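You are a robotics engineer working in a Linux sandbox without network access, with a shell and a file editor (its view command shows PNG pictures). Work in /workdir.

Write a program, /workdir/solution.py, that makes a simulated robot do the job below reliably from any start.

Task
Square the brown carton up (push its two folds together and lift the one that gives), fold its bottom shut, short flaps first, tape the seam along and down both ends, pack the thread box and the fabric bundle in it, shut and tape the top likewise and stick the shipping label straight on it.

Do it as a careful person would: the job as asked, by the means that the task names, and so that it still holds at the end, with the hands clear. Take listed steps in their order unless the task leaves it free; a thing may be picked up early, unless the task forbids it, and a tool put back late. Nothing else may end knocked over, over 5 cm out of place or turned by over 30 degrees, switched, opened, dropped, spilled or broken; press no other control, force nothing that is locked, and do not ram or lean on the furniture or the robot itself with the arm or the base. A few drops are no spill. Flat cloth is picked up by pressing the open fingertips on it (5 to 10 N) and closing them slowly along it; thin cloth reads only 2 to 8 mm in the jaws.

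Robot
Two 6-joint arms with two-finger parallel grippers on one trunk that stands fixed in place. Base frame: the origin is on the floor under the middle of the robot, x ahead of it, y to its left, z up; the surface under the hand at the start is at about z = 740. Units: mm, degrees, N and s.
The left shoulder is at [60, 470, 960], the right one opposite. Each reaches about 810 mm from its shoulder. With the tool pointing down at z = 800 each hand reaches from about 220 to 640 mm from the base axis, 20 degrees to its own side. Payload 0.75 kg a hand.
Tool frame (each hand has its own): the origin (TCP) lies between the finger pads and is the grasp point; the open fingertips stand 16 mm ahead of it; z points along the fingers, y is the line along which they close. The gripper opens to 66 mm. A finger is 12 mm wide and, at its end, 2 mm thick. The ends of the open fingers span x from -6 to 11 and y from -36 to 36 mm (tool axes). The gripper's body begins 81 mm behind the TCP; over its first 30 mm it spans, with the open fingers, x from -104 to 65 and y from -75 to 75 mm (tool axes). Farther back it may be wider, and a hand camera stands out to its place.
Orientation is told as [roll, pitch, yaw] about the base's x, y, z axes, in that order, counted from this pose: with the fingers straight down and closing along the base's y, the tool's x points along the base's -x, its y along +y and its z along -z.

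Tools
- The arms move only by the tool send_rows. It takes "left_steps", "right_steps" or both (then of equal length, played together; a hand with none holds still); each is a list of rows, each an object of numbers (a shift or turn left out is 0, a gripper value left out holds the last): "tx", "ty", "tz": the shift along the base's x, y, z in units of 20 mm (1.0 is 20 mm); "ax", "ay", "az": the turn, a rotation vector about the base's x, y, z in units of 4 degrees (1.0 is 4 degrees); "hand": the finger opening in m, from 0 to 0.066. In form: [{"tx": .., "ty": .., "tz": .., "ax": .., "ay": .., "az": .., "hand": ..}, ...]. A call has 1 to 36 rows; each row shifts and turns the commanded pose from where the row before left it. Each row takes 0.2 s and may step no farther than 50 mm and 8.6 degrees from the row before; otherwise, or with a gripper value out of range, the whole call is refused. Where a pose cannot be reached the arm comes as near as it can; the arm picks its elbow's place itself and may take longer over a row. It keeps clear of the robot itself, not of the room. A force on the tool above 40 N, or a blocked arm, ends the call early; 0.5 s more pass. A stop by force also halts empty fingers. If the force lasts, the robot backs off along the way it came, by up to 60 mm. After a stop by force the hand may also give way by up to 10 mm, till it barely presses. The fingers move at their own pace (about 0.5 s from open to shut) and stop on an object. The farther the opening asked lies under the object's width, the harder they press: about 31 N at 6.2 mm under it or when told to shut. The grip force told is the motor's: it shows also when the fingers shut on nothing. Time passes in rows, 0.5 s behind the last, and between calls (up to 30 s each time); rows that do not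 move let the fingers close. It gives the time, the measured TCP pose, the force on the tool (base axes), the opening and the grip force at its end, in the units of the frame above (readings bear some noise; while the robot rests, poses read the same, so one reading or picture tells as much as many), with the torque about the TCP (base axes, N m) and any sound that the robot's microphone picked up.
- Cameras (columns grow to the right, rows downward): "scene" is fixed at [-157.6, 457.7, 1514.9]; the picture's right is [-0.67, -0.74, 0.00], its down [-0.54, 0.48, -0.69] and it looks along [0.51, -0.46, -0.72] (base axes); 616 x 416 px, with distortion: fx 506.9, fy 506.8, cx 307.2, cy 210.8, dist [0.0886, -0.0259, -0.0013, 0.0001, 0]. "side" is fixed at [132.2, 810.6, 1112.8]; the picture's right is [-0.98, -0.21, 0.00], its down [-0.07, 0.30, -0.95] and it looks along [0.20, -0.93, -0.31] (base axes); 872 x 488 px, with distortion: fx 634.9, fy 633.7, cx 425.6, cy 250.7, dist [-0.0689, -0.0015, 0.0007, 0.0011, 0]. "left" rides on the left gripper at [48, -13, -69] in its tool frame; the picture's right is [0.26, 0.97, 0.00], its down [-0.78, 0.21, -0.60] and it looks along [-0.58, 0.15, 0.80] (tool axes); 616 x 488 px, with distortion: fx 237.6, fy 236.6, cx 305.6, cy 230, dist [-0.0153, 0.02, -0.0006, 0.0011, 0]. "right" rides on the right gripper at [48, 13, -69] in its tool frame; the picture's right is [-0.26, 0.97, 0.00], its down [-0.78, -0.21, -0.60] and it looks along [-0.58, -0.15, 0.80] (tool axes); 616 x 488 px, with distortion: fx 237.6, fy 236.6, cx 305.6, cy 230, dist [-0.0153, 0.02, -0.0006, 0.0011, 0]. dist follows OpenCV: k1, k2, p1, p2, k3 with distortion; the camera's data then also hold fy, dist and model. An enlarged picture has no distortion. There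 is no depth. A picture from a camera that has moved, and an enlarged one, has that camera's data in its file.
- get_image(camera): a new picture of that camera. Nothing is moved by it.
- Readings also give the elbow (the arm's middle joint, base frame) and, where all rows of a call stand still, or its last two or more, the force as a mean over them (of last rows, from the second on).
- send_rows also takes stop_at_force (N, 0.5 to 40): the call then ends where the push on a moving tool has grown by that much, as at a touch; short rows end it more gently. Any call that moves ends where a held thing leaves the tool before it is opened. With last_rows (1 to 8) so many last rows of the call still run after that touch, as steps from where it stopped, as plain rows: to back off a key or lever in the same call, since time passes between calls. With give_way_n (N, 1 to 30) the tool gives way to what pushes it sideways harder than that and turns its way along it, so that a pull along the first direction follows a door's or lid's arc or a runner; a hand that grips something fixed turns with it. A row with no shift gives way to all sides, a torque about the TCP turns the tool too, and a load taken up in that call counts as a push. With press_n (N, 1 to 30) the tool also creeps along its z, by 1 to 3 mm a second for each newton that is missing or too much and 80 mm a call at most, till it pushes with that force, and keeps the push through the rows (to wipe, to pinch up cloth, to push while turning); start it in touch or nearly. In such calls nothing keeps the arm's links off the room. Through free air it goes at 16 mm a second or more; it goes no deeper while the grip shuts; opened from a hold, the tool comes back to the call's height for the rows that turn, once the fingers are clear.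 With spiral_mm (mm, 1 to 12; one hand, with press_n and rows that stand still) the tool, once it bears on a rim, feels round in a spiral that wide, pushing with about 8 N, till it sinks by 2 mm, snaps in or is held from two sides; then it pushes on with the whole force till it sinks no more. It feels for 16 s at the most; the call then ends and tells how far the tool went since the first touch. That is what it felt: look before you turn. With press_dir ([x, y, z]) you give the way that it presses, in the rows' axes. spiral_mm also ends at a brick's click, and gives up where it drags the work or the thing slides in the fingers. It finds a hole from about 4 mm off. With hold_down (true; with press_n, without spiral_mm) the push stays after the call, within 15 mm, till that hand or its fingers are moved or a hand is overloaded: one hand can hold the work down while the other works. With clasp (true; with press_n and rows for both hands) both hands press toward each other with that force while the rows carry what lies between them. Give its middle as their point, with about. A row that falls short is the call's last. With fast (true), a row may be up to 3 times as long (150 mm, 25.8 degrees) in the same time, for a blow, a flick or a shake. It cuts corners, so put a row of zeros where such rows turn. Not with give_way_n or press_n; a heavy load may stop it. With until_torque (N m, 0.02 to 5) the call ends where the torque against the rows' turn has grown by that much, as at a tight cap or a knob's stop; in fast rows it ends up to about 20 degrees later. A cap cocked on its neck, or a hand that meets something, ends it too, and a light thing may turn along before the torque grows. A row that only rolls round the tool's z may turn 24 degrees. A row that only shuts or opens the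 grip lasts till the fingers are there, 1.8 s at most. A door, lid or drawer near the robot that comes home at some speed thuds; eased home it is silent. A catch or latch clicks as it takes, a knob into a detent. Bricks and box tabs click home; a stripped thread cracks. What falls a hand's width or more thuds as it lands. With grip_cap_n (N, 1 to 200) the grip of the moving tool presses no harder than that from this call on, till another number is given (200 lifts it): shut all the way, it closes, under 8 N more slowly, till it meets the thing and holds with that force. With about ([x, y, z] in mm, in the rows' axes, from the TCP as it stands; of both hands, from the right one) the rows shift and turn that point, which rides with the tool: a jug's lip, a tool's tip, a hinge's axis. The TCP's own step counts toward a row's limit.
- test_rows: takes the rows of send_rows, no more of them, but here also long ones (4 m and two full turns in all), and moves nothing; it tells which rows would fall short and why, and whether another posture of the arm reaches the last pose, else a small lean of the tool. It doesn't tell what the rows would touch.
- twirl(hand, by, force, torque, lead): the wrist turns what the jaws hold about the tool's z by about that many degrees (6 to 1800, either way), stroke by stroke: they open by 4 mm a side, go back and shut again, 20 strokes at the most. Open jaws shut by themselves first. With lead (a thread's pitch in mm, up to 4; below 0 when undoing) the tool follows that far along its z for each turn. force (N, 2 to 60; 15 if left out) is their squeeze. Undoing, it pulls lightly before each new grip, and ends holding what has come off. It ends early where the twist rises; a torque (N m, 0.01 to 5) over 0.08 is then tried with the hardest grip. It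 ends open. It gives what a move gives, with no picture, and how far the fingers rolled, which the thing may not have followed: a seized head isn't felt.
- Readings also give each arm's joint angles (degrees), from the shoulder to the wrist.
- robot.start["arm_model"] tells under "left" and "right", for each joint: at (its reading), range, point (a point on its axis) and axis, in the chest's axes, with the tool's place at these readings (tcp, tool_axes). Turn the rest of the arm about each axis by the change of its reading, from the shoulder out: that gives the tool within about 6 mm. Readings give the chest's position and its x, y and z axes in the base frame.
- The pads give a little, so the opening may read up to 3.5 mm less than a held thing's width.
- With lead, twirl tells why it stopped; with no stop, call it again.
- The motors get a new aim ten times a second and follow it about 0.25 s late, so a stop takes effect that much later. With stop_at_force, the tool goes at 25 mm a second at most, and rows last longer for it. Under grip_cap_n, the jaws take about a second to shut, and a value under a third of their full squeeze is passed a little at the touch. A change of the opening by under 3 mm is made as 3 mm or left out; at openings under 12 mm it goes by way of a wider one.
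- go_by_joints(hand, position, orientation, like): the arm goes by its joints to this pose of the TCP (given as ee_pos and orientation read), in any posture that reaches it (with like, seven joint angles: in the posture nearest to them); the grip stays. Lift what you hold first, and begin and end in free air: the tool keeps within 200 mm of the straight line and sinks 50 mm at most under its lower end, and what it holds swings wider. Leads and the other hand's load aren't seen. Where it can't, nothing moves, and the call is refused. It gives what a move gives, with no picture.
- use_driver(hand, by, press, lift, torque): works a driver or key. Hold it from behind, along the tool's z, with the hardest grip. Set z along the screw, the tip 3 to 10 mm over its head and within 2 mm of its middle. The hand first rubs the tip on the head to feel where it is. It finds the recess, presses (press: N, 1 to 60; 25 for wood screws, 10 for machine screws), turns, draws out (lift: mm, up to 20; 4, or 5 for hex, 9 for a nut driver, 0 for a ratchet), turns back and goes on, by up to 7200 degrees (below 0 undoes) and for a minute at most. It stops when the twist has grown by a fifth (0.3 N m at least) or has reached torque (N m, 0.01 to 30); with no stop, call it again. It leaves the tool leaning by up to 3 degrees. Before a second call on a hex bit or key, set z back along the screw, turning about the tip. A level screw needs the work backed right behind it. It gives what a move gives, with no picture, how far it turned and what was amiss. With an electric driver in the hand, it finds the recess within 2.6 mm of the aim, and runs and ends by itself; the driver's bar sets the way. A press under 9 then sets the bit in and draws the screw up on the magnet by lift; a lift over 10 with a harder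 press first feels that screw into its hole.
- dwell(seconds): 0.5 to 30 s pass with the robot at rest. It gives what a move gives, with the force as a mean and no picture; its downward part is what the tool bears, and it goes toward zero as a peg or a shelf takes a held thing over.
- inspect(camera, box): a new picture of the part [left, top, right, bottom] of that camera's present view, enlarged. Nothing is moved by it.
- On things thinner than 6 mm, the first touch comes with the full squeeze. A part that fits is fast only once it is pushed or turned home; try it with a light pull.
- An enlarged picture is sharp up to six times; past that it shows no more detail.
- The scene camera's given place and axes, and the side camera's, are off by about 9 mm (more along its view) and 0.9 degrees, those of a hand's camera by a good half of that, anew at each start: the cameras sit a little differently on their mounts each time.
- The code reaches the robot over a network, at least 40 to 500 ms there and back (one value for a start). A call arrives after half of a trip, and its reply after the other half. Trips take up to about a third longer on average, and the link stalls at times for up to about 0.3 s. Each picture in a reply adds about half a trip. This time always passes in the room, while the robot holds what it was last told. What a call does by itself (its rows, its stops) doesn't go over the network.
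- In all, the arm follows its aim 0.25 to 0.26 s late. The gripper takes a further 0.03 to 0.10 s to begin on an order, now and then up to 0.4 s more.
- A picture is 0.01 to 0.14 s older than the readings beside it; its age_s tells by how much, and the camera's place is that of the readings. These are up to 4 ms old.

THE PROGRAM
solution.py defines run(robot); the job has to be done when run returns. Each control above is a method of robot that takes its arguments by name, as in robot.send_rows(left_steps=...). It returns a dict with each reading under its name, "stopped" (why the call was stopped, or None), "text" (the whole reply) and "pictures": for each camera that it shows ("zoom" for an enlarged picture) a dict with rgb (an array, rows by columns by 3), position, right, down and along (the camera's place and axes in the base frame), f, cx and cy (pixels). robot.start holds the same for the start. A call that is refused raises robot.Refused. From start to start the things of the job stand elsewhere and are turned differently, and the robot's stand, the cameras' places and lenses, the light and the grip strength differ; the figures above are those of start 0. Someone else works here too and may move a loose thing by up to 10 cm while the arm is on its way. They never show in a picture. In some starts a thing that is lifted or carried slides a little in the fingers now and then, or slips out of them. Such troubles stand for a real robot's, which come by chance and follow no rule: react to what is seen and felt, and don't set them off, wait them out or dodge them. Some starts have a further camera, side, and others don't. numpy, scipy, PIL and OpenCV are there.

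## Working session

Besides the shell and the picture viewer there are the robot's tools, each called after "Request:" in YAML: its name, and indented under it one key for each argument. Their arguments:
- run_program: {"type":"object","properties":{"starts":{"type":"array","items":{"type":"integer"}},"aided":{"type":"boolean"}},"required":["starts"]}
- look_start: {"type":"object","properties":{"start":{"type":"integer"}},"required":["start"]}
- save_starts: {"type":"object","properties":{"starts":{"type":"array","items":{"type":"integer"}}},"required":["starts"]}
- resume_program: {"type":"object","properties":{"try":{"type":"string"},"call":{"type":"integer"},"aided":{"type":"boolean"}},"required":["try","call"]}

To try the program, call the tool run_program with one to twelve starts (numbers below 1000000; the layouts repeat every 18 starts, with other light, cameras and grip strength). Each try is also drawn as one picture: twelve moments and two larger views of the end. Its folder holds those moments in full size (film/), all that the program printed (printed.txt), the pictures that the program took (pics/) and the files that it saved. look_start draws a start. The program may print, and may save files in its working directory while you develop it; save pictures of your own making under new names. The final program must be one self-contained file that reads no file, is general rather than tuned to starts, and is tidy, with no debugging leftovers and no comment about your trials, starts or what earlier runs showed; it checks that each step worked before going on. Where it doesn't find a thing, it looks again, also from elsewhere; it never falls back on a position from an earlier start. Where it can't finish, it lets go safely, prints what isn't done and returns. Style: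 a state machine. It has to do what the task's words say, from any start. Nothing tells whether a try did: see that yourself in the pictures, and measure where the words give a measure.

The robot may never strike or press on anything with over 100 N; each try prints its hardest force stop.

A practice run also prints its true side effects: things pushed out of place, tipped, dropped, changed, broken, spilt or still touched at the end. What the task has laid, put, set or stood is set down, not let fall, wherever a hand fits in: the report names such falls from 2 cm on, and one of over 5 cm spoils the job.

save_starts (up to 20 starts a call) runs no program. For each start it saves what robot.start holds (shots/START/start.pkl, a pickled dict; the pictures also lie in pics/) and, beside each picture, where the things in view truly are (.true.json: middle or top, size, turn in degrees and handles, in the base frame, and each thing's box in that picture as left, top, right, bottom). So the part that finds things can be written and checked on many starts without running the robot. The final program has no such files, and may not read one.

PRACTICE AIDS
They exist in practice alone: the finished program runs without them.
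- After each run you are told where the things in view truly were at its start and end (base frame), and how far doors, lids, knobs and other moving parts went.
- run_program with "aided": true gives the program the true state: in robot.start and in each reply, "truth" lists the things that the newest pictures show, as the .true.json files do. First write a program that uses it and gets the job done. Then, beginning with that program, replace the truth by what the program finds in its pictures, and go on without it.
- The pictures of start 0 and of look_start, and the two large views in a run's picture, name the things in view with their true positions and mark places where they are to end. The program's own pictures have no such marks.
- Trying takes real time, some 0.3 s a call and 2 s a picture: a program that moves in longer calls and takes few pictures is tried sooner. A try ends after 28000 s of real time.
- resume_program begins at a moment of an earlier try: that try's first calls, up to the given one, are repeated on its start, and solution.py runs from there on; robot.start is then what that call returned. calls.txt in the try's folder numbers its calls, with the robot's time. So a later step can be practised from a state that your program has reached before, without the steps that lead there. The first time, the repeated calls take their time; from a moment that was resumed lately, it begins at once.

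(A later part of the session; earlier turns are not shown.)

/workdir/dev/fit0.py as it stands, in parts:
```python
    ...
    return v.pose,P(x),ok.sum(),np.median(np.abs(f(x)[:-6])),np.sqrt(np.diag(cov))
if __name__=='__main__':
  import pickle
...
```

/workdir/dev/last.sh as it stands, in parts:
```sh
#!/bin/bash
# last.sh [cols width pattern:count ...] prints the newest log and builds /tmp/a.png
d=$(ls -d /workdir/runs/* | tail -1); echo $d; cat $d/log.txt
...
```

Request:
run_program:
  starts: [1,3,6,7,11,13]
  aided: true

```text
start 1: the program ran to its end; ended at 550 s after 301 calls; force stops 0; side effects: mo carton back bottom is still touched; mo carton front bottom is still touched; picture: runs/079_start1/film.png
truly, at the start (base frame, mm): brown carton middle [485.0, -9.0, 742.0], turned -106.0 degrees; thread box middle [454.0, 324.0, 762.0], turned 162.0 degrees; brown carton inside top [442.0, 4.0, 818.0], turned -106.0 degrees; fabric bundle middle [552.0, -442.0, 759.0], turned -10.0 degrees; shipping label middle [647.0, 343.0, 815.0], turned -94.0 degrees; brown carton back bottom flap middle [357.0, -127.0, 751.0], turned to 0.0 degrees (shut 90.0, open 0.0); brown carton left bottom flap middle [412.0, 44.0, 748.0], turned to 0.0 degrees (shut 90.0, open 0.0); brown carton front bottom flap middle [400.0, 16.0, 742.0], turned to 0.0 degrees (shut 90.0, open 0.0); brown carton back wall middle [443.0, -153.0, 751.0], turned to 178.0 degrees (shut 90.0, open 0.0); brown carton left wall middle [494.0, 20.0, 748.0], turned to 2.0 degrees (shut 90.0, open 0.0); brown carton back top flap middle [528.0, -178.0, 751.0], turned to 0.0 degrees (shut 90.0, open 0.0); brown carton left top flap middle [575.0, -4.0, 748.0], turned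 to 0.0 degrees (shut 90.0, open 0.0)
truly, at the end (base frame, mm): brown carton middle [373.0, -130.0, 866.0], turned -31.0 degrees; thread box middle [454.0, 324.0, 762.0], turned 162.0 degrees; brown carton inside top [412.0, -64.0, 911.0], turned -31.0 degrees; fabric bundle middle [552.0, -442.0, 759.0], turned -10.0 degrees; shipping label middle [647.0, 343.0, 815.0], turned -94.0 degrees; brown carton left bottom flap middle [355.0, -32.0, 913.0], turned to 90.0 degrees (shut 90.0, open 0.0); brown carton left wall middle [323.0, -11.0, 866.0], turned to 87.4 degrees (shut 90.0, open 0.0); brown carton front bottom flap middle [392.0, -97.0, 916.0], turned to 90.3 degrees (shut 90.0, open 0.0); brown carton back bottom flap middle [437.0, -34.0, 917.0], turned to 90.3 degrees (shut 90.0, open 0.0); brown carton back wall middle [457.0, -1.0, 866.0], turned to 92.6 degrees (shut 90.0, open 0.0); brown carton left top flap middle [323.0, -11.0, 781.0], turned to 0.2 degrees (shut 90.0, open 0.0); brown carton right bottom flap middle [475.0, -100.0, 913.0], turned to 90.0 degrees (shut 90.0, open 0.0); brown carton front top flap middle [376.0, -125.0, 777.0], turned to 8.7 degrees (shut 90.0, open 0.0); brown carton back top flap middle [458.0, 0.0, 778.0], turned to -1.1 degrees (shut 90.0, open 0.0); brown carton right wall middle [507.0, -120.0, 866.0], turned to 87.4 degrees (shut 90.0, open 0.0); brown carton right top flap middle [507.0, -120.0, 781.0], turned to 0.0 degrees (shut 90.0, open 0.0)
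truly, parts that move: brown carton back bottom flap turns from 90 (shut) to 0 (open) degrees: 0 at the start, -50.2 to 90.3 on the way, 90.3 at the end; brown carton left bottom flap turns from 90 (shut) to 0 (open) degrees: 0 at the start, -16.6 to 131.8 on the way, 90 at the end; brown carton front bottom flap turns from 90 (shut) to 0 (open) degrees: 0 at the start, -72.4 to 90.3 on the way, 90.3 at the end; brown carton back wall turns from 90 (shut) to 0 (open) degrees: 178 at the start, 45 to 178 on the way, 92.6 at the end; brown carton left wall turns from 90 (shut) to 0 (open) degrees: 2 at the start, 2 to 135 on the way, 87.4 at the end; brown carton back top flap turns from 90 (shut) to 0 (open) degrees: 0 at the start, -2.9 to 10.4 on the way, -1.1 at the end; brown carton left top flap turns from 90 (shut) to 0 (open) degrees: 0 at the start, 0 to 0.2 on the way, 0.2 at the end; brown carton front top flap turns from 90 (shut) to 0 (open) degrees: 0 at the start, -4 to 15.3 on the way, 8.7 at the end

start 3: the program ran to its end; ended at 164 s after 144 calls; force stops 0; side effects: none; picture: runs/079_start3/film.png
truly, at the start (base frame, mm): brown carton middle [362.0, -12.0, 742.0], turned -86.0 degrees; thread box middle [416.0, 289.0, 762.0], turned -97.0 degrees; brown carton inside top [318.0, -15.0, 818.0], turned -86.0 degrees; fabric bundle middle [650.0, -484.0, 759.0], turned 5.0 degrees; shipping label middle [605.0, 284.0, 815.0], turned -114.0 degrees; brown carton back wall middle [372.0, -162.0, 751.0], turned to 178.0 degrees (shut 90.0, open 0.0); brown carton back bottom flap middle [283.0, -167.0, 751.0], turned to 0.0 degrees (shut 90.0, open 0.0); brown carton right bottom flap middle [289.0, -197.0, 744.0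], turned to -0.0 degrees (shut 90.0, open 0.0); brown carton back top flap middle [460.0, -156.0, 751.0], turned to 0.0 degrees (shut 90.0, open 0.0); brown carton front bottom flap middle [273.0, -18.0, 742.0], turned to 0.0 degrees (shut 90.0, open 0.0); brown carton left wall middle [360.0, 18.0, 748.0], turned to 2.0 degrees (shut 90.0, open 0.0); brown carton right top flap middle [458.0, -186.0, 744.0], turned to -0.0 degrees (shut 90.0, open 0.0); brown carton left bottom flap middle [275.0, 13.0, 748.0], turned to 0.0 degrees (shut 90.0, open 0.0); brown carton front top flap middle [451.0, -6.0, 742.0], turned to 0.0 degrees (shut 90.0, open 0.0); brown carton left top flap middle [445.0, 23.0, 748.0], turned to 0.0 degrees (shut 90.0, open 0.0); red tape gun middle [473.0, -332.0, 769.0], turned -14.0 degrees
truly, at the end (base frame, mm): brown carton middle [394.0, -73.0, 742.0], turned -65.0 degrees; thread box middle [416.0, 289.0, 762.0], turned -97.0 degrees; brown carton inside top [353.0, -92.0, 818.0], turned -65.0 degrees; fabric bundle middle [650.0, -484.0, 759.0], turned 5.0 degrees; shipping label middle [605.0, 284.0, 815.0], turned -114.0 degrees; brown carton back bottom flap middle [315.0, -113.0, 896.0], turned to -1.1 degrees (shut 90.0, open 0.0); brown carton back wall middle [395.0, -76.0, 895.0], turned to 91.3 degrees (shut 90.0, open 0.0); brown carton left bottom flap middle [273.0, -14.0, 819.0], turned to 0.9 degrees (shut 90.0, open 0.0); brown carton left wall middle [350.0, 22.0, 819.0], turned to 88.7 degrees (shut 90.0, open 0.0); brown carton right bottom flap middle [362.0, -207.0, 818.0], turned to 1.1 degrees (shut 90.0, open 0.0); brown carton back top flap middle [476.0, -39.0, 895.0], turned to 0.0 degrees (shut 90.0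, open 0.0); brown carton left top flap middle [427.0, 58.0, 819.0], turned to 0.0 degrees (shut 90.0, open 0.0); brown carton right wall middle [439.0, -172.0, 819.0], turned to 88.7 degrees (shut 90.0, open 0.0); brown carton front bottom flap middle [313.0, -110.0, 743.0], turned to 1.3 degrees (shut 90.0, open 0.0); brown carton right top flap middle [516.0, -137.0, 818.0], turned to -0.0 degrees (shut 90.0, open 0.0); red tape gun middle [473.0, -332.0, 769.0], turned -14.0 degrees
truly, parts that move: brown carton back wall turns from 90 (shut) to 0 (open) degrees: 178 at the start, 45 to 178 on the way, 91.3 at the end; brown carton back bottom flap turns from 90 (shut) to 0 (open) degrees: 0 at the start, -1.1 to 0 on the way, -1.1 at the end; brown carton right bottom flap turns from 90 (shut) to 0 (open) degrees: -0 at the start, -0 to 1.2 on the way, 1.1 at the end; brown carton back top flap turns from 90 (shut) to 0 (open) degrees: 0 at the start, 0 to 0 on the way, 0 at the end; brown carton front bottom flap turns from 90 (shut) to 0 (open) degrees: 0 at the start, 0 to 1.7 on the way, 1.3 at the end; brown carton left wall turns from 90 (shut) to 0 (open) degrees: 2 at the start, 2 to 135 on the way, 88.7 at the end; brown carton right top flap turns from 90 (shut) to 0 (open) degrees: -0 at the start, -0 to -0 on the way, -0 at the end; brown carton left bottom flap turns from 90 (shut) to 0 (open) degrees: 0 at the start, 0 to 0.9 on the way, 0.9 at the end

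start 6: the program ran to its end; ended at 344 s after 244 calls; force stops 0; side effects: none; picture: runs/079_start6/film.png
truly, at the start (base frame, mm): brown carton middle [474.0, 30.0, 742.0], turned -80.0 degrees; thread box middle [564.0, 232.0, 762.0], turned -7.0 degrees; brown carton inside top [430.0, 22.0, 818.0], turned -80.0 degrees; fabric bundle middle [538.0, -492.0, 759.0], turned 11.0 degrees; shipping label middle [690.0, 297.0, 815.0], turned -93.0 degrees; brown carton back bottom flap middle [413.0, -134.0, 751.0], turned to 0.0 degrees (shut 90.0, open 0.0); brown carton left bottom flap middle [385.0, 44.0, 748.0], turned to 0.0 degrees (shut 90.0, open 0.0); brown carton right bottom flap middle [422.0, -162.0, 744.0], turned to -0.0 degrees (shut 90.0, open 0.0); brown carton front bottom flap middle [387.0, 14.0, 742.0], turned to 0.0 degrees (shut 90.0, open 0.0); brown carton left wall middle [469.0, 59.0, 748.0], turned to 2.0 degrees (shut 90.0, open 0.0); brown carton back wall middle [501.0, -118.0, 751.0], turned to 178.0 degrees (shut 90.0, open 0.0); brown carton right wall middle [506.0, -148.0, 744.0], turned to 2.0 degrees (shut 90.0, open 0.0); brown carton left top flap middle [553.0, 74.0, 748.0], turned to 0.0 degrees (shut 90.0, open 0.0); brown carton back top flap middle [588.0, -102.0, 751.0], turned to 0.0 degrees (shut 90.0, open 0.0); brown carton front top flap middle [562.0, 45.0, 742.0], turned to 0.0 degrees (shut 90.0, open 0.0); brown carton right top flap middle [590.0, -132.0, 744.0], turned to -0.0 degrees (shut 90.0, open 0.0)
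truly, at the end (base frame, mm): brown carton middle [468.0, -88.0, 866.0], turned 2.0 degrees; thread box middle [564.0, 232.0, 762.0], turned -7.0 degrees; brown carton inside top [465.0, -12.0, 911.0], turned 2.0 degrees; fabric bundle middle [538.0, -492.0, 759.0], turned 11.0 degrees; shipping label middle [690.0, 297.0, 815.0], turned -93.0 degrees; brown carton front bottom flap middle [468.0, -80.0, 954.0], turned to 12.1 degrees (shut 90.0, open 0.0); brown carton back bottom flap middle [464.0, 35.0, 941.0], turned to 52.0 degrees (shut 90.0, open 0.0); brown carton left bottom flap middle [397.0, -14.0, 915.0], turned to 87.0 degrees (shut 90.0, open 0.0); brown carton left wall middle [359.0, -15.0, 866.0], turned to 89.8 degrees (shut 90.0, open 0.0); brown carton back wall middle [463.0, 65.0, 866.0], turned to 90.2 degrees (shut 90.0, open 0.0); brown carton right bottom flap middle [534.0, -9.0, 915.0], turned to 87.2 degrees (shut 90.0, open 0.0); brown carton right wall middle [572.0, -8.0, 866.0], turned to 89.8 degrees (shut 90.0, open 0.0); brown carton left top flap middle [359.0, -15.0, 782.0], turned to 0.0 degrees (shut 90.0, open 0.0); brown carton front top flap middle [468.0, -88.0, 778.0], turned to 1.0 degrees (shut 90.0, open 0.0); brown carton back top flap middle [463.0, 63.0, 778.0], turned to 3.9 degrees (shut 90.0, open 0.0)
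truly, parts that move: brown carton back bottom flap turns from 90 (shut) to 0 (open) degrees: 0 at the start, -51.7 to 90.3 on the way, 52 at the end; brown carton left bottom flap turns from 90 (shut) to 0 (open) degrees: 0 at the start, -26.2 to 130.2 on the way, 87 at the end; brown carton right bottom flap turns from 90 (shut) to 0 (open) degrees: -0 at the start, -20.4 to 137.4 on the way, 87.2 at the end; brown carton front bottom flap turns from 90 (shut) to 0 (open) degrees: 0 at the start, -72.3 to 46.6 on the way, 12.1 at the end; brown carton left wall turns from 90 (shut) to 0 (open) degrees: 2 at the start, 2 to 135 on the way, 89.8 at the end; brown carton back wall turns from 90 (shut) to 0 (open) degrees: 178 at the start, 45 to 178 on the way, 90.2 at the end; brown carton right wall turns from 90 (shut) to 0 (open) degrees: 2 at the start, 2 to 135 on the way, 89.8 at the end; brown carton left top flap turns from 90 (shut) to 0 (open) degrees: 0 at the start, 0 to 0 on the way, 0 at the end

start 7: the program ran to its end; ended at 295 s after 218 calls; force stops 0; side effects: mo carton back bottom is still touched; mo carton front bottom is still touched; picture: runs/079_start7/film.png
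truly, at the start (base frame, mm): brown carton middle [472.0, 78.0, 742.0], turned -89.0 degrees; thread box middle [398.0, 299.0, 762.0], turned -66.0 degrees; brown carton inside top [427.0, 77.0, 818.0], turned -89.0 degrees; fabric bundle middle [520.0, -457.0, 759.0], turned -173.0 degrees; shipping label middle [639.0, 310.0, 815.0], turned -102.0 degrees; brown carton left bottom flap middle [386.0, 106.0, 748.0], turned to 0.0 degrees (shut 90.0, open 0.0); brown carton front bottom flap middle [383.0, 76.0, 742.0], turned to 0.0 degrees (shut 90.0, open 0.0); brown carton left wall middle [471.0, 108.0, 748.0], turned to 2.0 degrees (shut 90.0, open 0.0); brown carton back bottom flap middle [386.0, -74.0, 751.0], turned to 0.0 degrees (shut 90.0, open 0.0); brown carton left top flap middle [556.0, 109.0, 748.0], turned to 0.0 degrees (shut 90.0, open 0.0); brown carton back wall middle [474.0, -72.0, 751.0], turned to 178.0 degrees (shut 90.0, open 0.0); brown carton front top flap middle [561.0, 79.0, 742.0], turned to 0.0 degrees (shut 90.0, open 0.0); brown carton right wall middle [475.0, -103.0, 744.0], turned to 2.0 degrees (shut 90.0, open 0.0); label feeder middle [664.0, 305.0, 777.0], turned -102.0 degrees; brown carton back top flap middle [563.0, -71.0, 751.0], turned to 0.0 degrees (shut 90.0, open 0.0)
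truly, at the end (base frame, mm): brown carton middle [388.0, -125.0, 866.0], turned -19.0 degrees; thread box middle [389.0, 300.0, 762.0], turned -72.0 degrees; brown carton inside top [413.0, -52.0, 911.0], turned -19.0 degrees; fabric bundle middle [520.0, -457.0, 759.0], turned -173.0 degrees; shipping label middle [639.0, 310.0, 815.0], turned -102.0 degrees; brown carton left bottom flap middle [345.0, -27.0, 913.0], turned to 90.0 degrees (shut 90.0, open 0.0); brown carton left wall middle [308.0, -16.0, 866.0], turned to 92.4 degrees (shut 90.0, open 0.0); brown carton back bottom flap middle [419.0, -13.0, 917.0], turned to 90.3 degrees (shut 90.0, open 0.0); brown carton front bottom flap middle [400.0, -88.0, 918.0], turned to 88.0 degrees (shut 90.0, open 0.0); brown carton back wall middle [431.0, 23.0, 866.0], turned to 87.6 degrees (shut 90.0, open 0.0); brown carton right bottom flap middle [474.0, -75.0, 913.0], turned to 90.0 degrees (shut 90.0, open 0.0); brown carton left top flap middle [308.0, -16.0, 781.0], turned to -0.0 degrees (shut 90.0, open 0.0); brown carton front top flap middle [389.0, -122.0, 778.0], turned to 4.2 degrees (shut 90.0, open 0.0); brown carton back top flap middle [431.0, 22.0, 778.0], turned to 0.9 degrees (shut 90.0, open 0.0); brown carton right wall middle [511.0, -85.0, 866.0], turned to 92.4 degrees (shut 90.0, open 0.0); brown carton right top flap middle [511.0, -85.0, 781.0], turned to 0.0 degrees (shut 90.0, open 0.0)
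truly, parts that move: brown carton left bottom flap turns from 90 (shut) to 0 (open) degrees: 0 at the start, -20.2 to 133.6 on the way, 90 at the end; brown carton front bottom flap turns from 90 (shut) to 0 (open) degrees: 0 at the start, -71.4 to 90.3 on the way, 88 at the end; brown carton left wall turns from 90 (shut) to 0 (open) degrees: 2 at the start, 2 to 135 on the way, 92.4 at the end; brown carton back bottom flap turns from 90 (shut) to 0 (open) degrees: 0 at the start, -51.8 to 90.3 on the way, 90.3 at the end; brown carton left top flap turns from 90 (shut) to 0 (open) degrees: 0 at the start, 0 to 0 on the way, -0 at the end; brown carton back wall turns from 90 (shut) to 0 (open) degrees: 178 at the start, 45 to 178 on the way, 87.6 at the end; brown carton front top flap turns from 90 (shut) to 0 (open) degrees: 0 at the start, -2.3 to 4.3 on the way, 4.2 at the end; brown carton right wall turns from 90 (shut) to 0 (open) degrees: 2 at the start, 2 to 135 on the way, 92.4 at the end

start 11: the program ran to its end; ended at 431 s after 271 calls; force stops 0; side effects: none; picture: runs/079_start11/film.png
truly, at the start (base frame, mm): thread box middle [363.0, 278.0, 762.0], turned -160.0 degrees; brown carton inside top [473.0, 73.0, 818.0], turned -173.0 degrees; fabric bundle middle [465.0, -490.0, 759.0], turned 2.0 degrees; shipping label middle [485.0, 275.0, 815.0], turned -90.0 degrees; brown carton back top flap middle [340.0, -77.0, 751.0], turned to 0.0 degrees (shut 90.0, open 0.0); brown carton right top flap middle [309.0, -77.0, 744.0], turned to -0.0 degrees (shut 90.0, open 0.0); brown carton back wall middle [329.0, 11.0, 751.0], turned to 178.0 degrees (shut 90.0, open 0.0); brown carton front top flap middle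 [489.0, -59.0, 742.0], turned to 0.0 degrees (shut 90.0, open 0.0); brown carton back bottom flap middle [319.0, 99.0, 751.0], turned to 0.0 degrees (shut 90.0, open 0.0); brown carton left top flap middle [518.0, -52.0, 748.0], turned to 0.0 degrees (shut 90.0, open 0.0); label feeder middle [511.0, 275.0, 777.0], turned -90.0 degrees; brown carton right bottom flap middle [289.0, 92.0, 744.0], turned to -0.0 degrees (shut 90.0, open 0.0); brown carton left wall middle [508.0, 32.0, 748.0], turned to 2.0 degrees (shut 90.0, open 0.0); brown carton front bottom flap middle [468.0, 117.0, 742.0], turned to 0.0 degrees (shut 90.0, open 0.0); brown carton left bottom flap middle [498.0, 117.0, 748.0], turned to 0.0 degrees (shut 90.0, open 0.0); red tape gun middle [374.0, -366.0, 769.0], turned 10.0 degrees
truly, at the end (base frame, mm): brown carton middle [337.0, -46.0, 742.0], turned -64.0 degrees; thread box middle [363.0, 278.0, 762.0], turned -160.0 degrees; fabric bundle middle [465.0, -490.0, 759.0], turned 2.0 degrees; shipping label middle [485.0, 275.0, 815.0], turned -90.0 degrees; brown carton back bottom flap middle [263.0, -96.0, 895.0], turned to 0.1 degrees (shut 90.0, open 0.0); brown carton back wall middle [343.0, -57.0, 895.0], turned to 94.9 degrees (shut 90.0, open 0.0); brown carton left bottom flap middle [217.0, 7.0, 819.0], turned to 1.0 degrees (shut 90.0, open 0.0); brown carton left wall middle [293.0, 45.0, 819.0], turned to 85.1 degrees (shut 90.0, open 0.0); brown carton right bottom flap middle [311.0, -186.0, 818.0], turned to -2.7 degrees (shut 90.0, open 0.0); brown carton back top flap middle [422.0, -18.0, 895.0], turned to 0.1 degrees (shut 90.0, open 0.0); brown carton left top flap middle [369.0, 82.0, 819.0], turned to -0.0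 degrees (shut 90.0, open 0.0); brown carton right wall middle [387.0, -147.0, 818.0], turned to 85.1 degrees (shut 90.0, open 0.0); brown carton front bottom flap middle [257.0, -84.0, 743.0], turned to 1.2 degrees (shut 90.0, open 0.0); brown carton right top flap middle [463.0, -110.0, 818.0], turned to 0.0 degrees (shut 90.0, open 0.0); red tape gun middle [374.0, -366.0, 769.0], turned 10.0 degrees; brown carton front top flap middle [417.0, -7.0, 742.0], turned to 0.4 degrees (shut 90.0, open 0.0)
truly, parts that move: brown carton back top flap turns from 90 (shut) to 0 (open) degrees: 0 at the start, 0 to 0.1 on the way, 0.1 at the end; brown carton right top flap turns from 90 (shut) to 0 (open) degrees: -0 at the start, -0 to 0.1 on the way, 0 at the end; brown carton back wall turns from 90 (shut) to 0 (open) degrees: 178 at the start, 47.1 to 178 on the way, 94.9 at the end; brown carton front top flap turns from 90 (shut) to 0 (open) degrees: 0 at the start, 0 to 0.4 on the way, 0.4 at the end; brown carton back bottom flap turns from 90 (shut) to 0 (open) degrees: 0 at the start, 0 to 0.1 on the way, 0.1 at the end; brown carton left top flap turns from 90 (shut) to 0 (open) degrees: 0 at the start, 0 to 0 on the way, -0 at the end; brown carton right bottom flap turns from 90 (shut) to 0 (open) degrees: -0 at the start, -15.4 to 0.1 on the way, -2.7 at the end; brown carton left wall turns from 90 (shut) to 0 (open) degrees: 2 at the start, 2 to 132.9 on the way, 85.1 at the end

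start 13: the program ran to its end; ended at 289 s after 168 calls; force stops 0; side effects: mo carton back bottom is still touched; mo carton front bottom is still touched; picture: runs/079_start13/film.png
truly, at the start (base frame, mm): brown carton middle [445.0, 40.0, 742.0], turned -90.0 degrees; thread box middle [456.0, 277.0, 762.0], turned -112.0 degrees; brown carton inside top [400.0, 40.0, 818.0], turned -90.0 degrees; fabric bundle middle [491.0, -500.0, 759.0], turned -10.0 degrees; shipping label middle [684.0, 237.0, 815.0], turned -88.0 degrees; brown carton back bottom flap middle [355.0, -110.0, 751.0], turned to 0.0 degrees (shut 90.0, open 0.0); brown carton right bottom flap middle [359.0, -140.0, 744.0], turned to -0.0 degrees (shut 90.0, open 0.0); brown carton back wall middle [444.0, -110.0, 751.0], turned to 178.0 degrees (shut 90.0, open 0.0); brown carton right wall middle [444.0, -140.0, 744.0], turned to 2.0 degrees (shut 90.0, open 0.0); brown carton front bottom flap middle [356.0, 40.0, 742.0], turned to 0.0 degrees (shut 90.0, open 0.0); brown carton left bottom flap middle [360.0, 70.0, 748.0], turned to 0.0 degrees (shut 90.0, open 0.0); brown carton back top flap middle [533.0, -111.0, 751.0], turned to 0.0 degrees (shut 90.0, open 0.0); brown carton left wall middle [445.0, 70.0, 748.0], turned to 2.0 degrees (shut 90.0, open 0.0); brown carton right top flap middle [529.0, -141.0, 744.0], turned to -0.0 degrees (shut 90.0, open 0.0); brown carton front top flap middle [534.0, 39.0, 742.0], turned to 0.0 degrees (shut 90.0, open 0.0); brown carton left top flap middle [530.0, 70.0, 748.0], turned to 0.0 degrees (shut 90.0, open 0.0)
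truly, at the end (base frame, mm): brown carton middle [374.0, -126.0, 866.0], turned -22.0 degrees; thread box middle [456.0, 277.0, 762.0], turned -112.0 degrees; brown carton inside top [402.0, -55.0, 911.0], turned -22.0 degrees; fabric bundle middle [491.0, -500.0, 759.0], turned -10.0 degrees; shipping label middle [684.0, 237.0, 815.0], turned -88.0 degrees; brown carton left bottom flap middle [335.0, -27.0, 913.0], turned to 90.0 degrees (shut 90.0, open 0.0); brown carton left wall middle [299.0, -14.0, 866.0], turned to 92.4 degrees (shut 90.0, open 0.0); brown carton back bottom flap middle [410.0, -16.0, 919.0], turned to 87.2 degrees (shut 90.0, open 0.0); brown carton front bottom flap middle [388.0, -91.0, 917.0], turned to 90.3 degrees (shut 90.0, open 0.0); brown carton back wall middle [424.0, 19.0, 866.0], turned to 87.6 degrees (shut 90.0, open 0.0); brown carton right bottom flap middle [462.0, -80.0, 913.0], turned to 90.0 degrees (shut 90.0, open 0.0); brown carton left top flap middle [299.0, -14.0, 781.0], turned to -0.0 degrees (shut 90.0, open 0.0); brown carton back top flap middle [425.0, 21.0, 778.0], turned to -2.6 degrees (shut 90.0, open 0.0); brown carton front top flap middle [374.0, -124.0, 778.0], turned to 3.6 degrees (shut 90.0, open 0.0); brown carton right wall middle [498.0, -92.0, 866.0], turned to 92.4 degrees (shut 90.0, open 0.0); brown carton right top flap middle [498.0, -93.0, 781.0], turned to 0.0 degrees (shut 90.0, open 0.0)
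truly, parts that move: brown carton back bottom flap turns from 90 (shut) to 0 (open) degrees: 0 at the start, -45.3 to 87.2 on the way, 87.2 at the end; brown carton right bottom flap turns from 90 (shut) to 0 (open) degrees: -0 at the start, -21.2 to 134.3 on the way, 90 at the end; brown carton back wall turns from 90 (shut) to 0 (open) degrees: 178 at the start, 45 to 178 on the way, 87.6 at the end; brown carton right wall turns from 90 (shut) to 0 (open) degrees: 2 at the start, 2 to 135 on the way, 92.4 at the end; brown carton front bottom flap turns from 90 (shut) to 0 (open) degrees: 0 at the start, -70.8 to 90.3 on the way, 90.3 at the end; brown carton left bottom flap turns from 90 (shut) to 0 (open) degrees: 0 at the start, -16.9 to 131.8 on the way, 90 at the end; brown carton back top flap turns from 90 (shut) to 0 (open) degrees: 0 at the start, -2.6 to 2.5 on the way, -2.6 at the end; brown carton left wall turns from 90 (shut) to 0 (open) degrees: 2 at the start, 2 to 135 on the way, 92.4 at the end
```

```bash
cd /workdir; for s in 1 3 6 7 11 13; do echo "#### $s"; grep -E "^==|TROUBLE|GIVE|END|again|Error|T (tube|carton)|!!.*(stop|out)" runs/079_start$s/log.txt | cut -c1-150 | sed -e 's/^== //' | tr '\n' ';' | sed -e 's/look_at_[a-z]* # [0-9]* t [0-9]*;//g' -e 's/  */ /g' | fold -w 2000; echo; done
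```

```text
#### 1
 T tube 485 -9 yaw -16 wall 2;place_flat # 15 t 18; T tube 432 26 yaw -1 wall 2;snap_open # 30 t 41; T tube 432 19 yaw 0 wall 2;snap_open # 58 t 85; T tube 430 9 yaw 1 wall 2;snap_open # 84 t 129; T tube 432 -12 yaw 0 wall 14;square_up # 118 t 184; T tube 434 -78 yaw 1 wall 90;stand_tube # 145 t 238; T carton 382 8 914 yaw -91 tilt 1 far=-9 left=0 near=-6 right=0 wall 91;place_carton # 161 t 269; T carton 402 -44 916 yaw -21 tilt 0 far=-9 left=-25 near=-6 right=-34 wall 83;fold_short_flaps # 181 t 310; T carton 394 -44 916 yaw -21 tilt 0 far=82 left=-25 near=78 right=-34 wall 87;fold_long_flaps # 197 t 345;hand_over # 216 t 398; T carton 424 -5 916 yaw -5 tilt 0 far=90 left=90 near=90 right=6 wall 91;TROUBLE a long flap is not shut#225 | l tip 341 -35 922 lead 2 3 1 F -1 5 21 g66 | r tip 308 -143 1145 lead 0 0 -1 F 6 7 8 g66; T carton 422 -6 916 yaw -5 tilt 0 far=86 left=53 near=88 right=3 wall 91;fold_long_flaps # 239 t 430;hand_over # 258 t 480; T carton 446 -55 916 yaw -18 tilt 1 far=90 left=90 near=90 right=88 wall 92;TROUBLE the carton is out of the tape gun's reach#266 | l tip 344 -36 922 lead 1 0 1 F -2 5 20 g66 | r tip 333 -194 1119 lead -2 2 -1 F 8 7 5 g66; T carton 451 -47 916 yaw -16 tilt 0 far=89 left=53 near=89 right=53 wall 92;hold_shut # 281 t 514;hand_over # 285 t 528; T carton 415 -66 916 yaw -31 tilt 0 far=90 left=90 near=90 right=90 wall 87;take_gun # 293 t 540;TypeError: 'NoneType' object is not subscriptable;END take_gun t 546;
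#### 3
 T tube 362 -12 yaw 4 wall 2;place_flat # 15 t 12; T tube 427 21 yaw 1 wall 2;snap_open # 28 t 26; T tube 431 10 yaw 1 wall 20;square_up # 56 t 60; T tube 435 -77 yaw 2 wall 89;stand_tube # 84 t 102;TROUBLE missed a flap#90 | l tip 341 41 850 lead 0 -1 -1 F 3 -9 -6 g0 | r tip 349 -201 848 lead 1 1 1 F 2 6 -3 g2; T tube 394 -73 yaw 25 wall 89;stand_tube # 104 t 123;TROUBLE met something at the flaps#111 | l tip 228 -19 875 lead 0 0 0 F -1 -4 4 g66 | r tip 323 -243 877 lead 0 0 0 F -4 -1 4 g66; T tube 394 -73 yaw 25 wall 89;stand_tube # 124 t 143;TROUBLE met something at the flaps#130 | l tip 242 -18 868 lead 0 0 0 F -1 -5 3 g66 | r tip 337 -233 870 lead 0 0 0 F -6 -4 8 g66; T tube 394 -73 yaw 25 wall 89;GIVE UP;END stand_tube t 164;
#### 6
 T tube 474 30 yaw 10 wall 2;place_flat # 14 t 11; T tube 438 21 yaw 1 wall 2;snap_open # 29 t 28; T tube 437 6 yaw -1 wall 21;square_up # 62 t 67; T tube 441 -79 yaw -3 wall 88;stand_tube # 89 t 109;TROUBLE missed a flap#97 | l tip 359 45 853 lead -1 1 -3 F 2 -9 -6 g0 | r tip 346 -196 849 lead 0 1 0 F 2 6 -2 g2; T tube 444 -88 yaw 7 wall 86;stand_tube # 110 t 132; T carton 384 -5 914 yaw -91 tilt 1 far=-7 left=0 near=-12 right=0 wall 89;place_carton # 127 t 158; T carton 388 -56 916 yaw -22 tilt 0 far=-7 left=-26 near=-12 right=-30 wall 85;fold_short_flaps # 147 t 190; T carton 382 -52 916 yaw -25 tilt 0 far=80 left=-26 near=76 right=-30 wall 87;fold_long_flaps # 164 t 220;hand_over # 184 t 266; T carton 386 -10 916 yaw 6 tilt 0 far=90 left=90 near=90 right=12 wall 90;TROUBLE a long flap is not shut#192 | l tip 332 -37 927 lead 0 1 -4 F -1 3 22 g66 | r tip 269 -147 1142 lead 1 0 2 F 4 7 8 g66; T carton 381 -12 916 yaw 8 tilt 0 far=87 left=52 near=87 right=12 wall 90;fold_long_flaps # 205 t 286;TROUBLE missed the left flap#210 |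 l tip 304 16 948 lead 0 0 0 F 0 -14 -5 g0 | r tip 373 -132 1030 lead -1 1 -2 F -5 -3 -2 g66; T carton 422 -12 916 yaw 5 tilt 0 far=87 left=52 near=87 right=12 wall 90;fold_long_flaps # 224 t 314;TROUBLE missed the left flap#230 | l tip 349 17 947 lead -2 2 1 F -1 6 2 g0 | r tip 409 -130 1028 lead -1 -1 0 F -8 -5 -2 g66; T carton 466 -12 916 yaw 2 tilt 0 far=87 left=52 near=87 right=12 wall 90;GIVE UP;END fold_long_flaps t 343;
#### 7
 T tube 472 78 yaw 1 wall 2;place_flat # 14 t 9; T tube 434 29 yaw 1 wall 2;snap_open # 29 t 26; T tube 438 21 yaw 1 wall 2;snap_open # 56 t 55; T tube 440 10 yaw 2 wall 21;square_up # 83 t 86; T tube 451 110 yaw -3 wall 29;square_up # 106 t 123; T tube 448 28 yaw -3 wall 88;stand_tube # 131 t 162; T carton 385 -1 914 yaw -90 tilt 1 far=-7 left=-0 near=-7 right=0 wall 88;place_carton # 148 t 186; T carton 396 -49 916 yaw -22 tilt 0 far=-7 left=-26 near=-7 right=-33 wall 84;fold_short_flaps # 168 t 216; T carton 395 -52 916 yaw -22 tilt 0 far=73 left=-26 near=77 right=-33 wall 87;fold_long_flaps # 183 t 242;hand_over # 202 t 284; T carton 410 -51 916 yaw -19 tilt 0 far=90 left=90 near=90 right=88 wall 92;take_gun # 210 t 290;TypeError: 'NoneType' object is not subscriptable;END take_gun t 294;
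#### 11
 T tube 478 29 yaw -83 wall 2;place_flat # 15 t 17; T tube 377 38 yaw -3 wall 2;place_flat # 30 t 43; T tube 374 25 yaw 0 wall 2;snap_open # 45 t 65; T tube 372 33 yaw 0 wall 2;snap_open # 74 t 112; T tube 371 54 yaw -2 wall 2;place_flat # 107 t 163; T tube 372 24 yaw 1 wall 2;snap_open # 122 t 185; T tube 374 11 yaw 0 wall 13;square_up # 150 t 231; T tube 376 -52 yaw 0 wall 85;stand_tube # 175 t 281;TROUBLE missed a flap#183 | l tip 289 68 850 lead -2 0 0 F 0 -10 -6 g0 | r tip 287 -170 851 lead 0 -2 -2 F 2 7 0 g2; T tube 354 -39 yaw 12 wall 85;stand_tube # 197 t 312;TROUBLE missed a flap#204 | l tip 241 60 848 lead 1 0 2 F 0 -10 -5 g0 | r tip 293 -176 848 lead -1 1 1 F 4 6 -4 g2; T tube 333 -34 yaw 23 wall 85;stand_tube # 217 t 340;TROUBLE missed a flap#224 | l tip 202 42 849 lead 2 0 1 F -1 -10 -5 g0 | r tip 299 -180 851 lead -1 0 -1 F 1 4 0 g2; T tube 333 -37 yaw 26 wall 84;square_up # 237 t 371;TROUBLE the left hand is caught#256 | l tip 269 106 816 lead 0 0 0 F 4 1 -3 g0 | r tip 365 -106 884 lead 0 0 0 F -4 -4 5 g66; T tube 337 -46 yaw 26 wall 85;GIVE UP;END stand_tube t 428;
#### 13
 T tube 445 40 yaw 0 wall 2;place_flat # 14 t 14; T tube 438 28 yaw -1 wall 2;snap_open # 29 t 34; T tube 439 13 yaw -1 wall 19;square_up # 61 t 82; T tube 438 -76 yaw 2 wall 89;stand_tube # 86 t 128; T carton 377 0 916 yaw -90 tilt 0 far=-9 left=-1 near=-6 right=0 wall 83;place_carton # 101 t 156; T carton 398 -47 916 yaw -23 tilt 0 far=-9 left=-20 near=-6 right=-33 wall 82;fold_short_flaps # 119 t 191; T carton 394 -48 916 yaw -23 tilt 0 far=79 left=-20 near=78 right=-33 wall 89;fold_long_flaps # 133 t 221;hand_over # 153 t 273; T carton 399 -54 916 yaw -22 tilt 0 far=90 left=87 near=90 right=90 wall 92;take_gun # 161 t 282;TypeError: 'NoneType' object is not subscriptable;END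 take_gun t 285;
```

```bash
cd /workdir; for s in 1 6 7 13; do echo "#### $s"; sed -n '/== fold_long/,/== hand_over/p' runs/079_start$s/log.txt | head -11 | cut -c1-140; done; cat > dev/lk.py <<'E'
"""lk.py cols width run:index:hand ...  or  lk.py run  (list)"""
import sys,pickle,cv2,numpy as np
def load(run):
    f=open(f'/workdir/runs/{run}/looks.pkl','rb'); L=[]
    while True:
        try: L.append(pickle.load(f))
        except EOFError: return L
def sheet(ims,cols,w,out='/tmp/a.png'):
    ims=[cv2.resize(i,(w,int(i.shape[0]*w/i.shape[1])),interpolation=cv2.INTER_AREA) for i in ims]; h=max(i.shape[0] for i in ims)
    S=np.zeros((h*-(-len(ims)//cols),w*cols,3),np.uint8)
    for k,i in enumerate(ims): S[k//cols*h:k//cols*h+i.shape[0],k%cols*w:k%cols*w+w]=i
    cv2.imwrite(out,S[...,::-1])
if __name__=='__main__':
    if len(sys.argv)==2: print(' '.join(f"{i}:{e['state'][:9]}/{e['tag']}" for i,e in enumerate(load(sys.argv[1]))))
    else:
        ims=[]
        for a in sys.argv[3:]:
            r,i,h=a.split(':'); e=load(r)[int(i)]
            for k in e['pics']:
                if k[0] in h: im=np.array(e['pics'][k]['rgb']).copy(); cv2.putText(im,f"{r[4:]} {i} {e['tag']} {k[0]}",(5,20),0,0.7,(255,255,0),2); ims.append(im)
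        sheet(ims,int(sys.argv[1]),int(sys.argv[2]))
E
for s in 3 6 13; do python3 dev/lk.py 079_start$s; done
```

```text
#### 1
== fold_long_flaps # 197 t 345
above#200 | l tip 313 91 961 lead 2 -1 -1 F 1 -1 5 g66 | r tip 400 -33 957 lead -1 0 0 F 1 1 5 g66
down#202 | l tip 359 68 965 lead 3 4 -4 F -4 3 4 g2 | r tip 398 -30 894 lead 0 -2 -2 F 1 2 5 g66
B55#203 | l tip 336 9 953 lead 4 5 -12 F 1 4 8 g2 | r tip 397 -30 893 lead 1 -2 0 F 0 1 5 g66
   T  405 -28 917 yaw -18 tilt 1 far=102 left=50 near=115 right=-34 wall 90
B75#207 | l tip 334 5 933 lead 3 2 -8 F -1 8 8 g2 | r tip 315 -184 1015 lead -1 2 3 F 2 1 6 g0
A90#209 | l tip 344 12 932 lead -7 -4 -7 F 5 4 7 g2 | r tip 428 -86 919 lead -1 4 1 F -5 -6 14 g0
   T  424 -4 916 yaw -9 tilt 0 far=88 left=72 near=89 right=6 wall 92
left out#213 | l tip 292 26 944 lead 0 -1 1 F 2 -10 -8 g20 | r tip 428 -87 919 lead -1 4 1 F -3 -4 14 g0
== hand_over # 216 t 398
== fold_long_flaps # 239 t 430
#### 6
== fold_long_flaps # 164 t 220
above#168 | l tip 314 89 959 lead 0 0 1 F -1 0 6 g66 | r tip 389 -38 958 lead -1 -2 -2 F 3 2 5 g66
down#170 | l tip 357 61 964 lead 2 6 -4 F -3 1 5 g3 | r tip 388 -38 896 lead 0 -2 -3 F 2 2 6 g66
B55#171 | l tip 327 1 957 lead 5 10 -16 F -2 6 12 g2 | r tip 388 -39 893 lead 0 -2 -1 F 1 0 5 g66
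   T  383 -44 916 yaw -26 tilt 0 far=115 left=50 near=97 right=-30 wall 87
B75#175 | l tip 326 -3 940 lead 3 7 -15 F -4 10 14 g2 | r tip 295 -180 1020 lead -1 -1 -1 F 2 1 6 g0
A90#177 | l tip 337 4 937 lead -8 0 -12 F 3 8 10 g2 | r tip 408 -87 930 lead 5 -4 -10 F -2 0 21 g0
   T  410 -24 915 yaw -17 tilt 1 far=89 left=73 near=89 right=44 wall 92
left out#181 | l tip 288 23 947 lead -2 1 -2 F 1 -8 -5 g21 | r tip 409 -94 906 lead 4 2 14 F -4 -4 1 g0
== hand_over # 184 t 266
== fold_long_flaps # 205 t 286
#### 7
== fold_long_flaps # 183 t 242
above#187 | l tip 320 86 958 lead -1 0 2 F -4 10 3 g66 | r tip 399 -39 955 lead 1 -1 2 F 2 3 5 g66
down#189 | l tip 367 61 961 lead -2 5 -1 F -3 6 3 g3 | r tip 399 -38 894 lead 1 -2 -2 F 2 3 6 g66
B55#190 | l tip 343 3 951 lead -2 5 -10 F -1 9 10 g3 | r tip 398 -38 892 lead 2 -2 0 F 0 0 4 g66
   T  396 -50 916 yaw -22 tilt 0 far=109 left=50 near=110 right=-33 wall 87
B75#194 | l tip 341 -3 936 lead -2 5 -11 F -2 11 12 g2 | r tip 312 -188 1016 lead 0 1 2 F 0 1 6 g0
A90#196 | l tip 346 -2 935 lead -7 3 -10 F 3 3 8 g2 | r tip 419 -85 922 lead 9 -6 -2 F 2 8 21 g0
   T  411 -45 916 yaw -19 tilt 0 far=90 left=70 near=90 right=90 wall 92
left out#200 | l tip 297 18 943 lead -3 1 2 F 2 -11 -7 g20 | r tip 418 -86 921 lead 9 -4 -1 F -7 0 18 g0
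== hand_over # 202 t 284
#### 13
== fold_long_flaps # 133 t 221
above#137 | l tip 318 87 961 lead 0 -1 1 F -1 9 3 g66 | r tip 399 -36 954 lead 0 0 3 F -4 -7 0 g66
down#139 | l tip 365 68 961 lead -1 -1 1 F -3 8 3 g2 | r tip 400 -36 895 lead -1 0 -2 F 2 0 5 g66
B55#140 | l tip 341 15 943 lead 0 -1 -2 F -1 13 5 g3 | r tip 398 -36 893 lead 0 0 0 F 1 0 5 g66
   T  390 -46 918 yaw -22 tilt 0 far=112 left=52 near=104 right=-33 wall 88
B75#144 | l tip 336 2 935 lead 2 4 -10 F -2 10 10 g3 | r tip 309 -181 1016 lead 0 0 2 F 0 1 6 g0
A90#146 | l tip 343 8 929 lead -5 -2 -4 F 5 4 3 g3 | r tip 418 -80 922 lead 8 -7 -2 F -2 5 17 g0
   T  400 -48 916 yaw -22 tilt 0 far=90 left=69 near=90 right=90 wall 92
  !! 149 ["left hand ourow 1 (row 1: the arm can't take that pose from this posture; short by 0.0 mm an"]
left out#150 | l tip 287 19 942 lead 7 6 3 F 2 -13 -7 g20 | r tip 419 -81 922 lead 0 0 0 F -3 3 17 g0
== hand_over # 153 t 273
0:look_at_t/tube 1:look_at_t/survey 2:look_at_t/survey 3:place_fla/pressed 4:look_at_t/tube 5:look_at_t/tube 6:look_at_t/tube 7:stand_tub/before 8:stand_tub/trouble 9:look_at_t/tube 10:stand_tub/before 11:stand_tub/trouble 12:look_at_t/tube 13:stand_tub/before 14:stand_tub/trouble 15:look_at_t/tube
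0:look_at_t/tube 1:look_at_t/survey 2:look_at_t/survey 3:place_fla/pressed 4:look_at_t/tube 5:look_at_t/tube 6:look_at_t/tube 7:stand_tub/before 8:stand_tub/trouble 9:look_at_t/tube 10:stand_tub/before 11:look_at_c/carton 12:place_car/carried 13:look_at_c/carton 14:look_at_c/carton 15:hand_over/carton 16:hand_over/trouble 17:look_at_c/carton 18:fold_long/trouble 19:look_at_c/carton 20:fold_long/trouble 21:look_at_c/carton
0:look_at_t/tube 1:look_at_t/survey 2:look_at_t/survey 3:place_fla/pressed 4:look_at_t/tube 5:look_at_t/tube 6:look_at_t/tube 7:stand_tub/before 8:look_at_c/carton 9:place_car/carried 10:look_at_c/carton 11:look_at_c/carton 12:hand_over/carton 13:take_gun/survey
```

```bash
cd /workdir; python3 dev/lk.py 3 560 079_start3:7:lr 079_start3:8:l 079_start6:7:l 079_start6:8:l 079_start13:7:l 079_start13:13:r 079_start13:2:r 079_start6:18:l; for s in 3 6 13; do grep -A2 "^before" runs/079_start$s/log.txt | head -3 | cut -c1-140; done; sed -n '/== fold_long_flaps # 205/,/TROU/p' runs/079_start6/log.txt
```

```text
before#85 | l tip 296 43 877 lead 1 -1 0 F 0 -2 4 g66 | r tip 303 -205 876 lead 2 0 1 F 3 1 6 g66
pinched#90 | l tip 341 41 850 lead 0 -1 -1 F 3 -9 -6 g0 | r tip 349 -201 848 lead 1 1 1 F 2 6 -3 g2
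TROUBLE missed a flap#90 | l tip 341 41 850 lead 0 -1 -1 F 3 -9 -6 g0 | r tip 349 -201 848 lead 1 1 1 F 2 6 -3 g2
before#92 | l tip 313 50 876 lead 0 1 0 F 0 -9 -5 g66 | r tip 301 -198 875 lead 0 2 2 F 2 0 4 g66
pinched#97 | l tip 359 45 853 lead -1 1 -3 F 2 -9 -6 g0 | r tip 346 -196 849 lead 0 1 0 F 2 6 -2 g2
TROUBLE missed a flap#97 | l tip 359 45 853 lead -1 1 -3 F 2 -9 -6 g0 | r tip 346 -196 849 lead 0 1 0 F 2 6 -2 g2
before#87 | l tip 299 44 877 lead 0 -1 0 F 0 -3 4 g66 | r tip 307 -204 879 lead 1 0 -2 F 2 2 5 g66
pinched#92 | l tip 347 42 851 lead -2 -1 -2 F 3 -9 0 g3 | r tip 353 -200 850 lead 0 0 0 F 2 6 -2 g2
stood#93 | l tip 416 120 957 lead 0 0 -3 F 4 -5 7 g3 | r tip 418 -119 957 lead -2 -1 -3 F 8 6 10 g3
== fold_long_flaps # 205 t 286
above#208 | l tip 255 10 947 lead 0 -1 1 F 1 15 3 g66 | r tip 372 -132 1030 lead 0 1 -2 F -7 -4 -1 g66
down#210 | l tip 304 16 948 lead 0 0 0 F 0 -14 -5 g0 | r tip 373 -132 1030 lead -1 1 -2 F -5 -3 -2 g66
TROUBLE missed the left flap#210 | l tip 304 16 948 lead 0 0 0 F 0 -14 -5 g0 | r tip 373 -132 1030 lead -1 1 -2 F -5 -3 -2 g66
```

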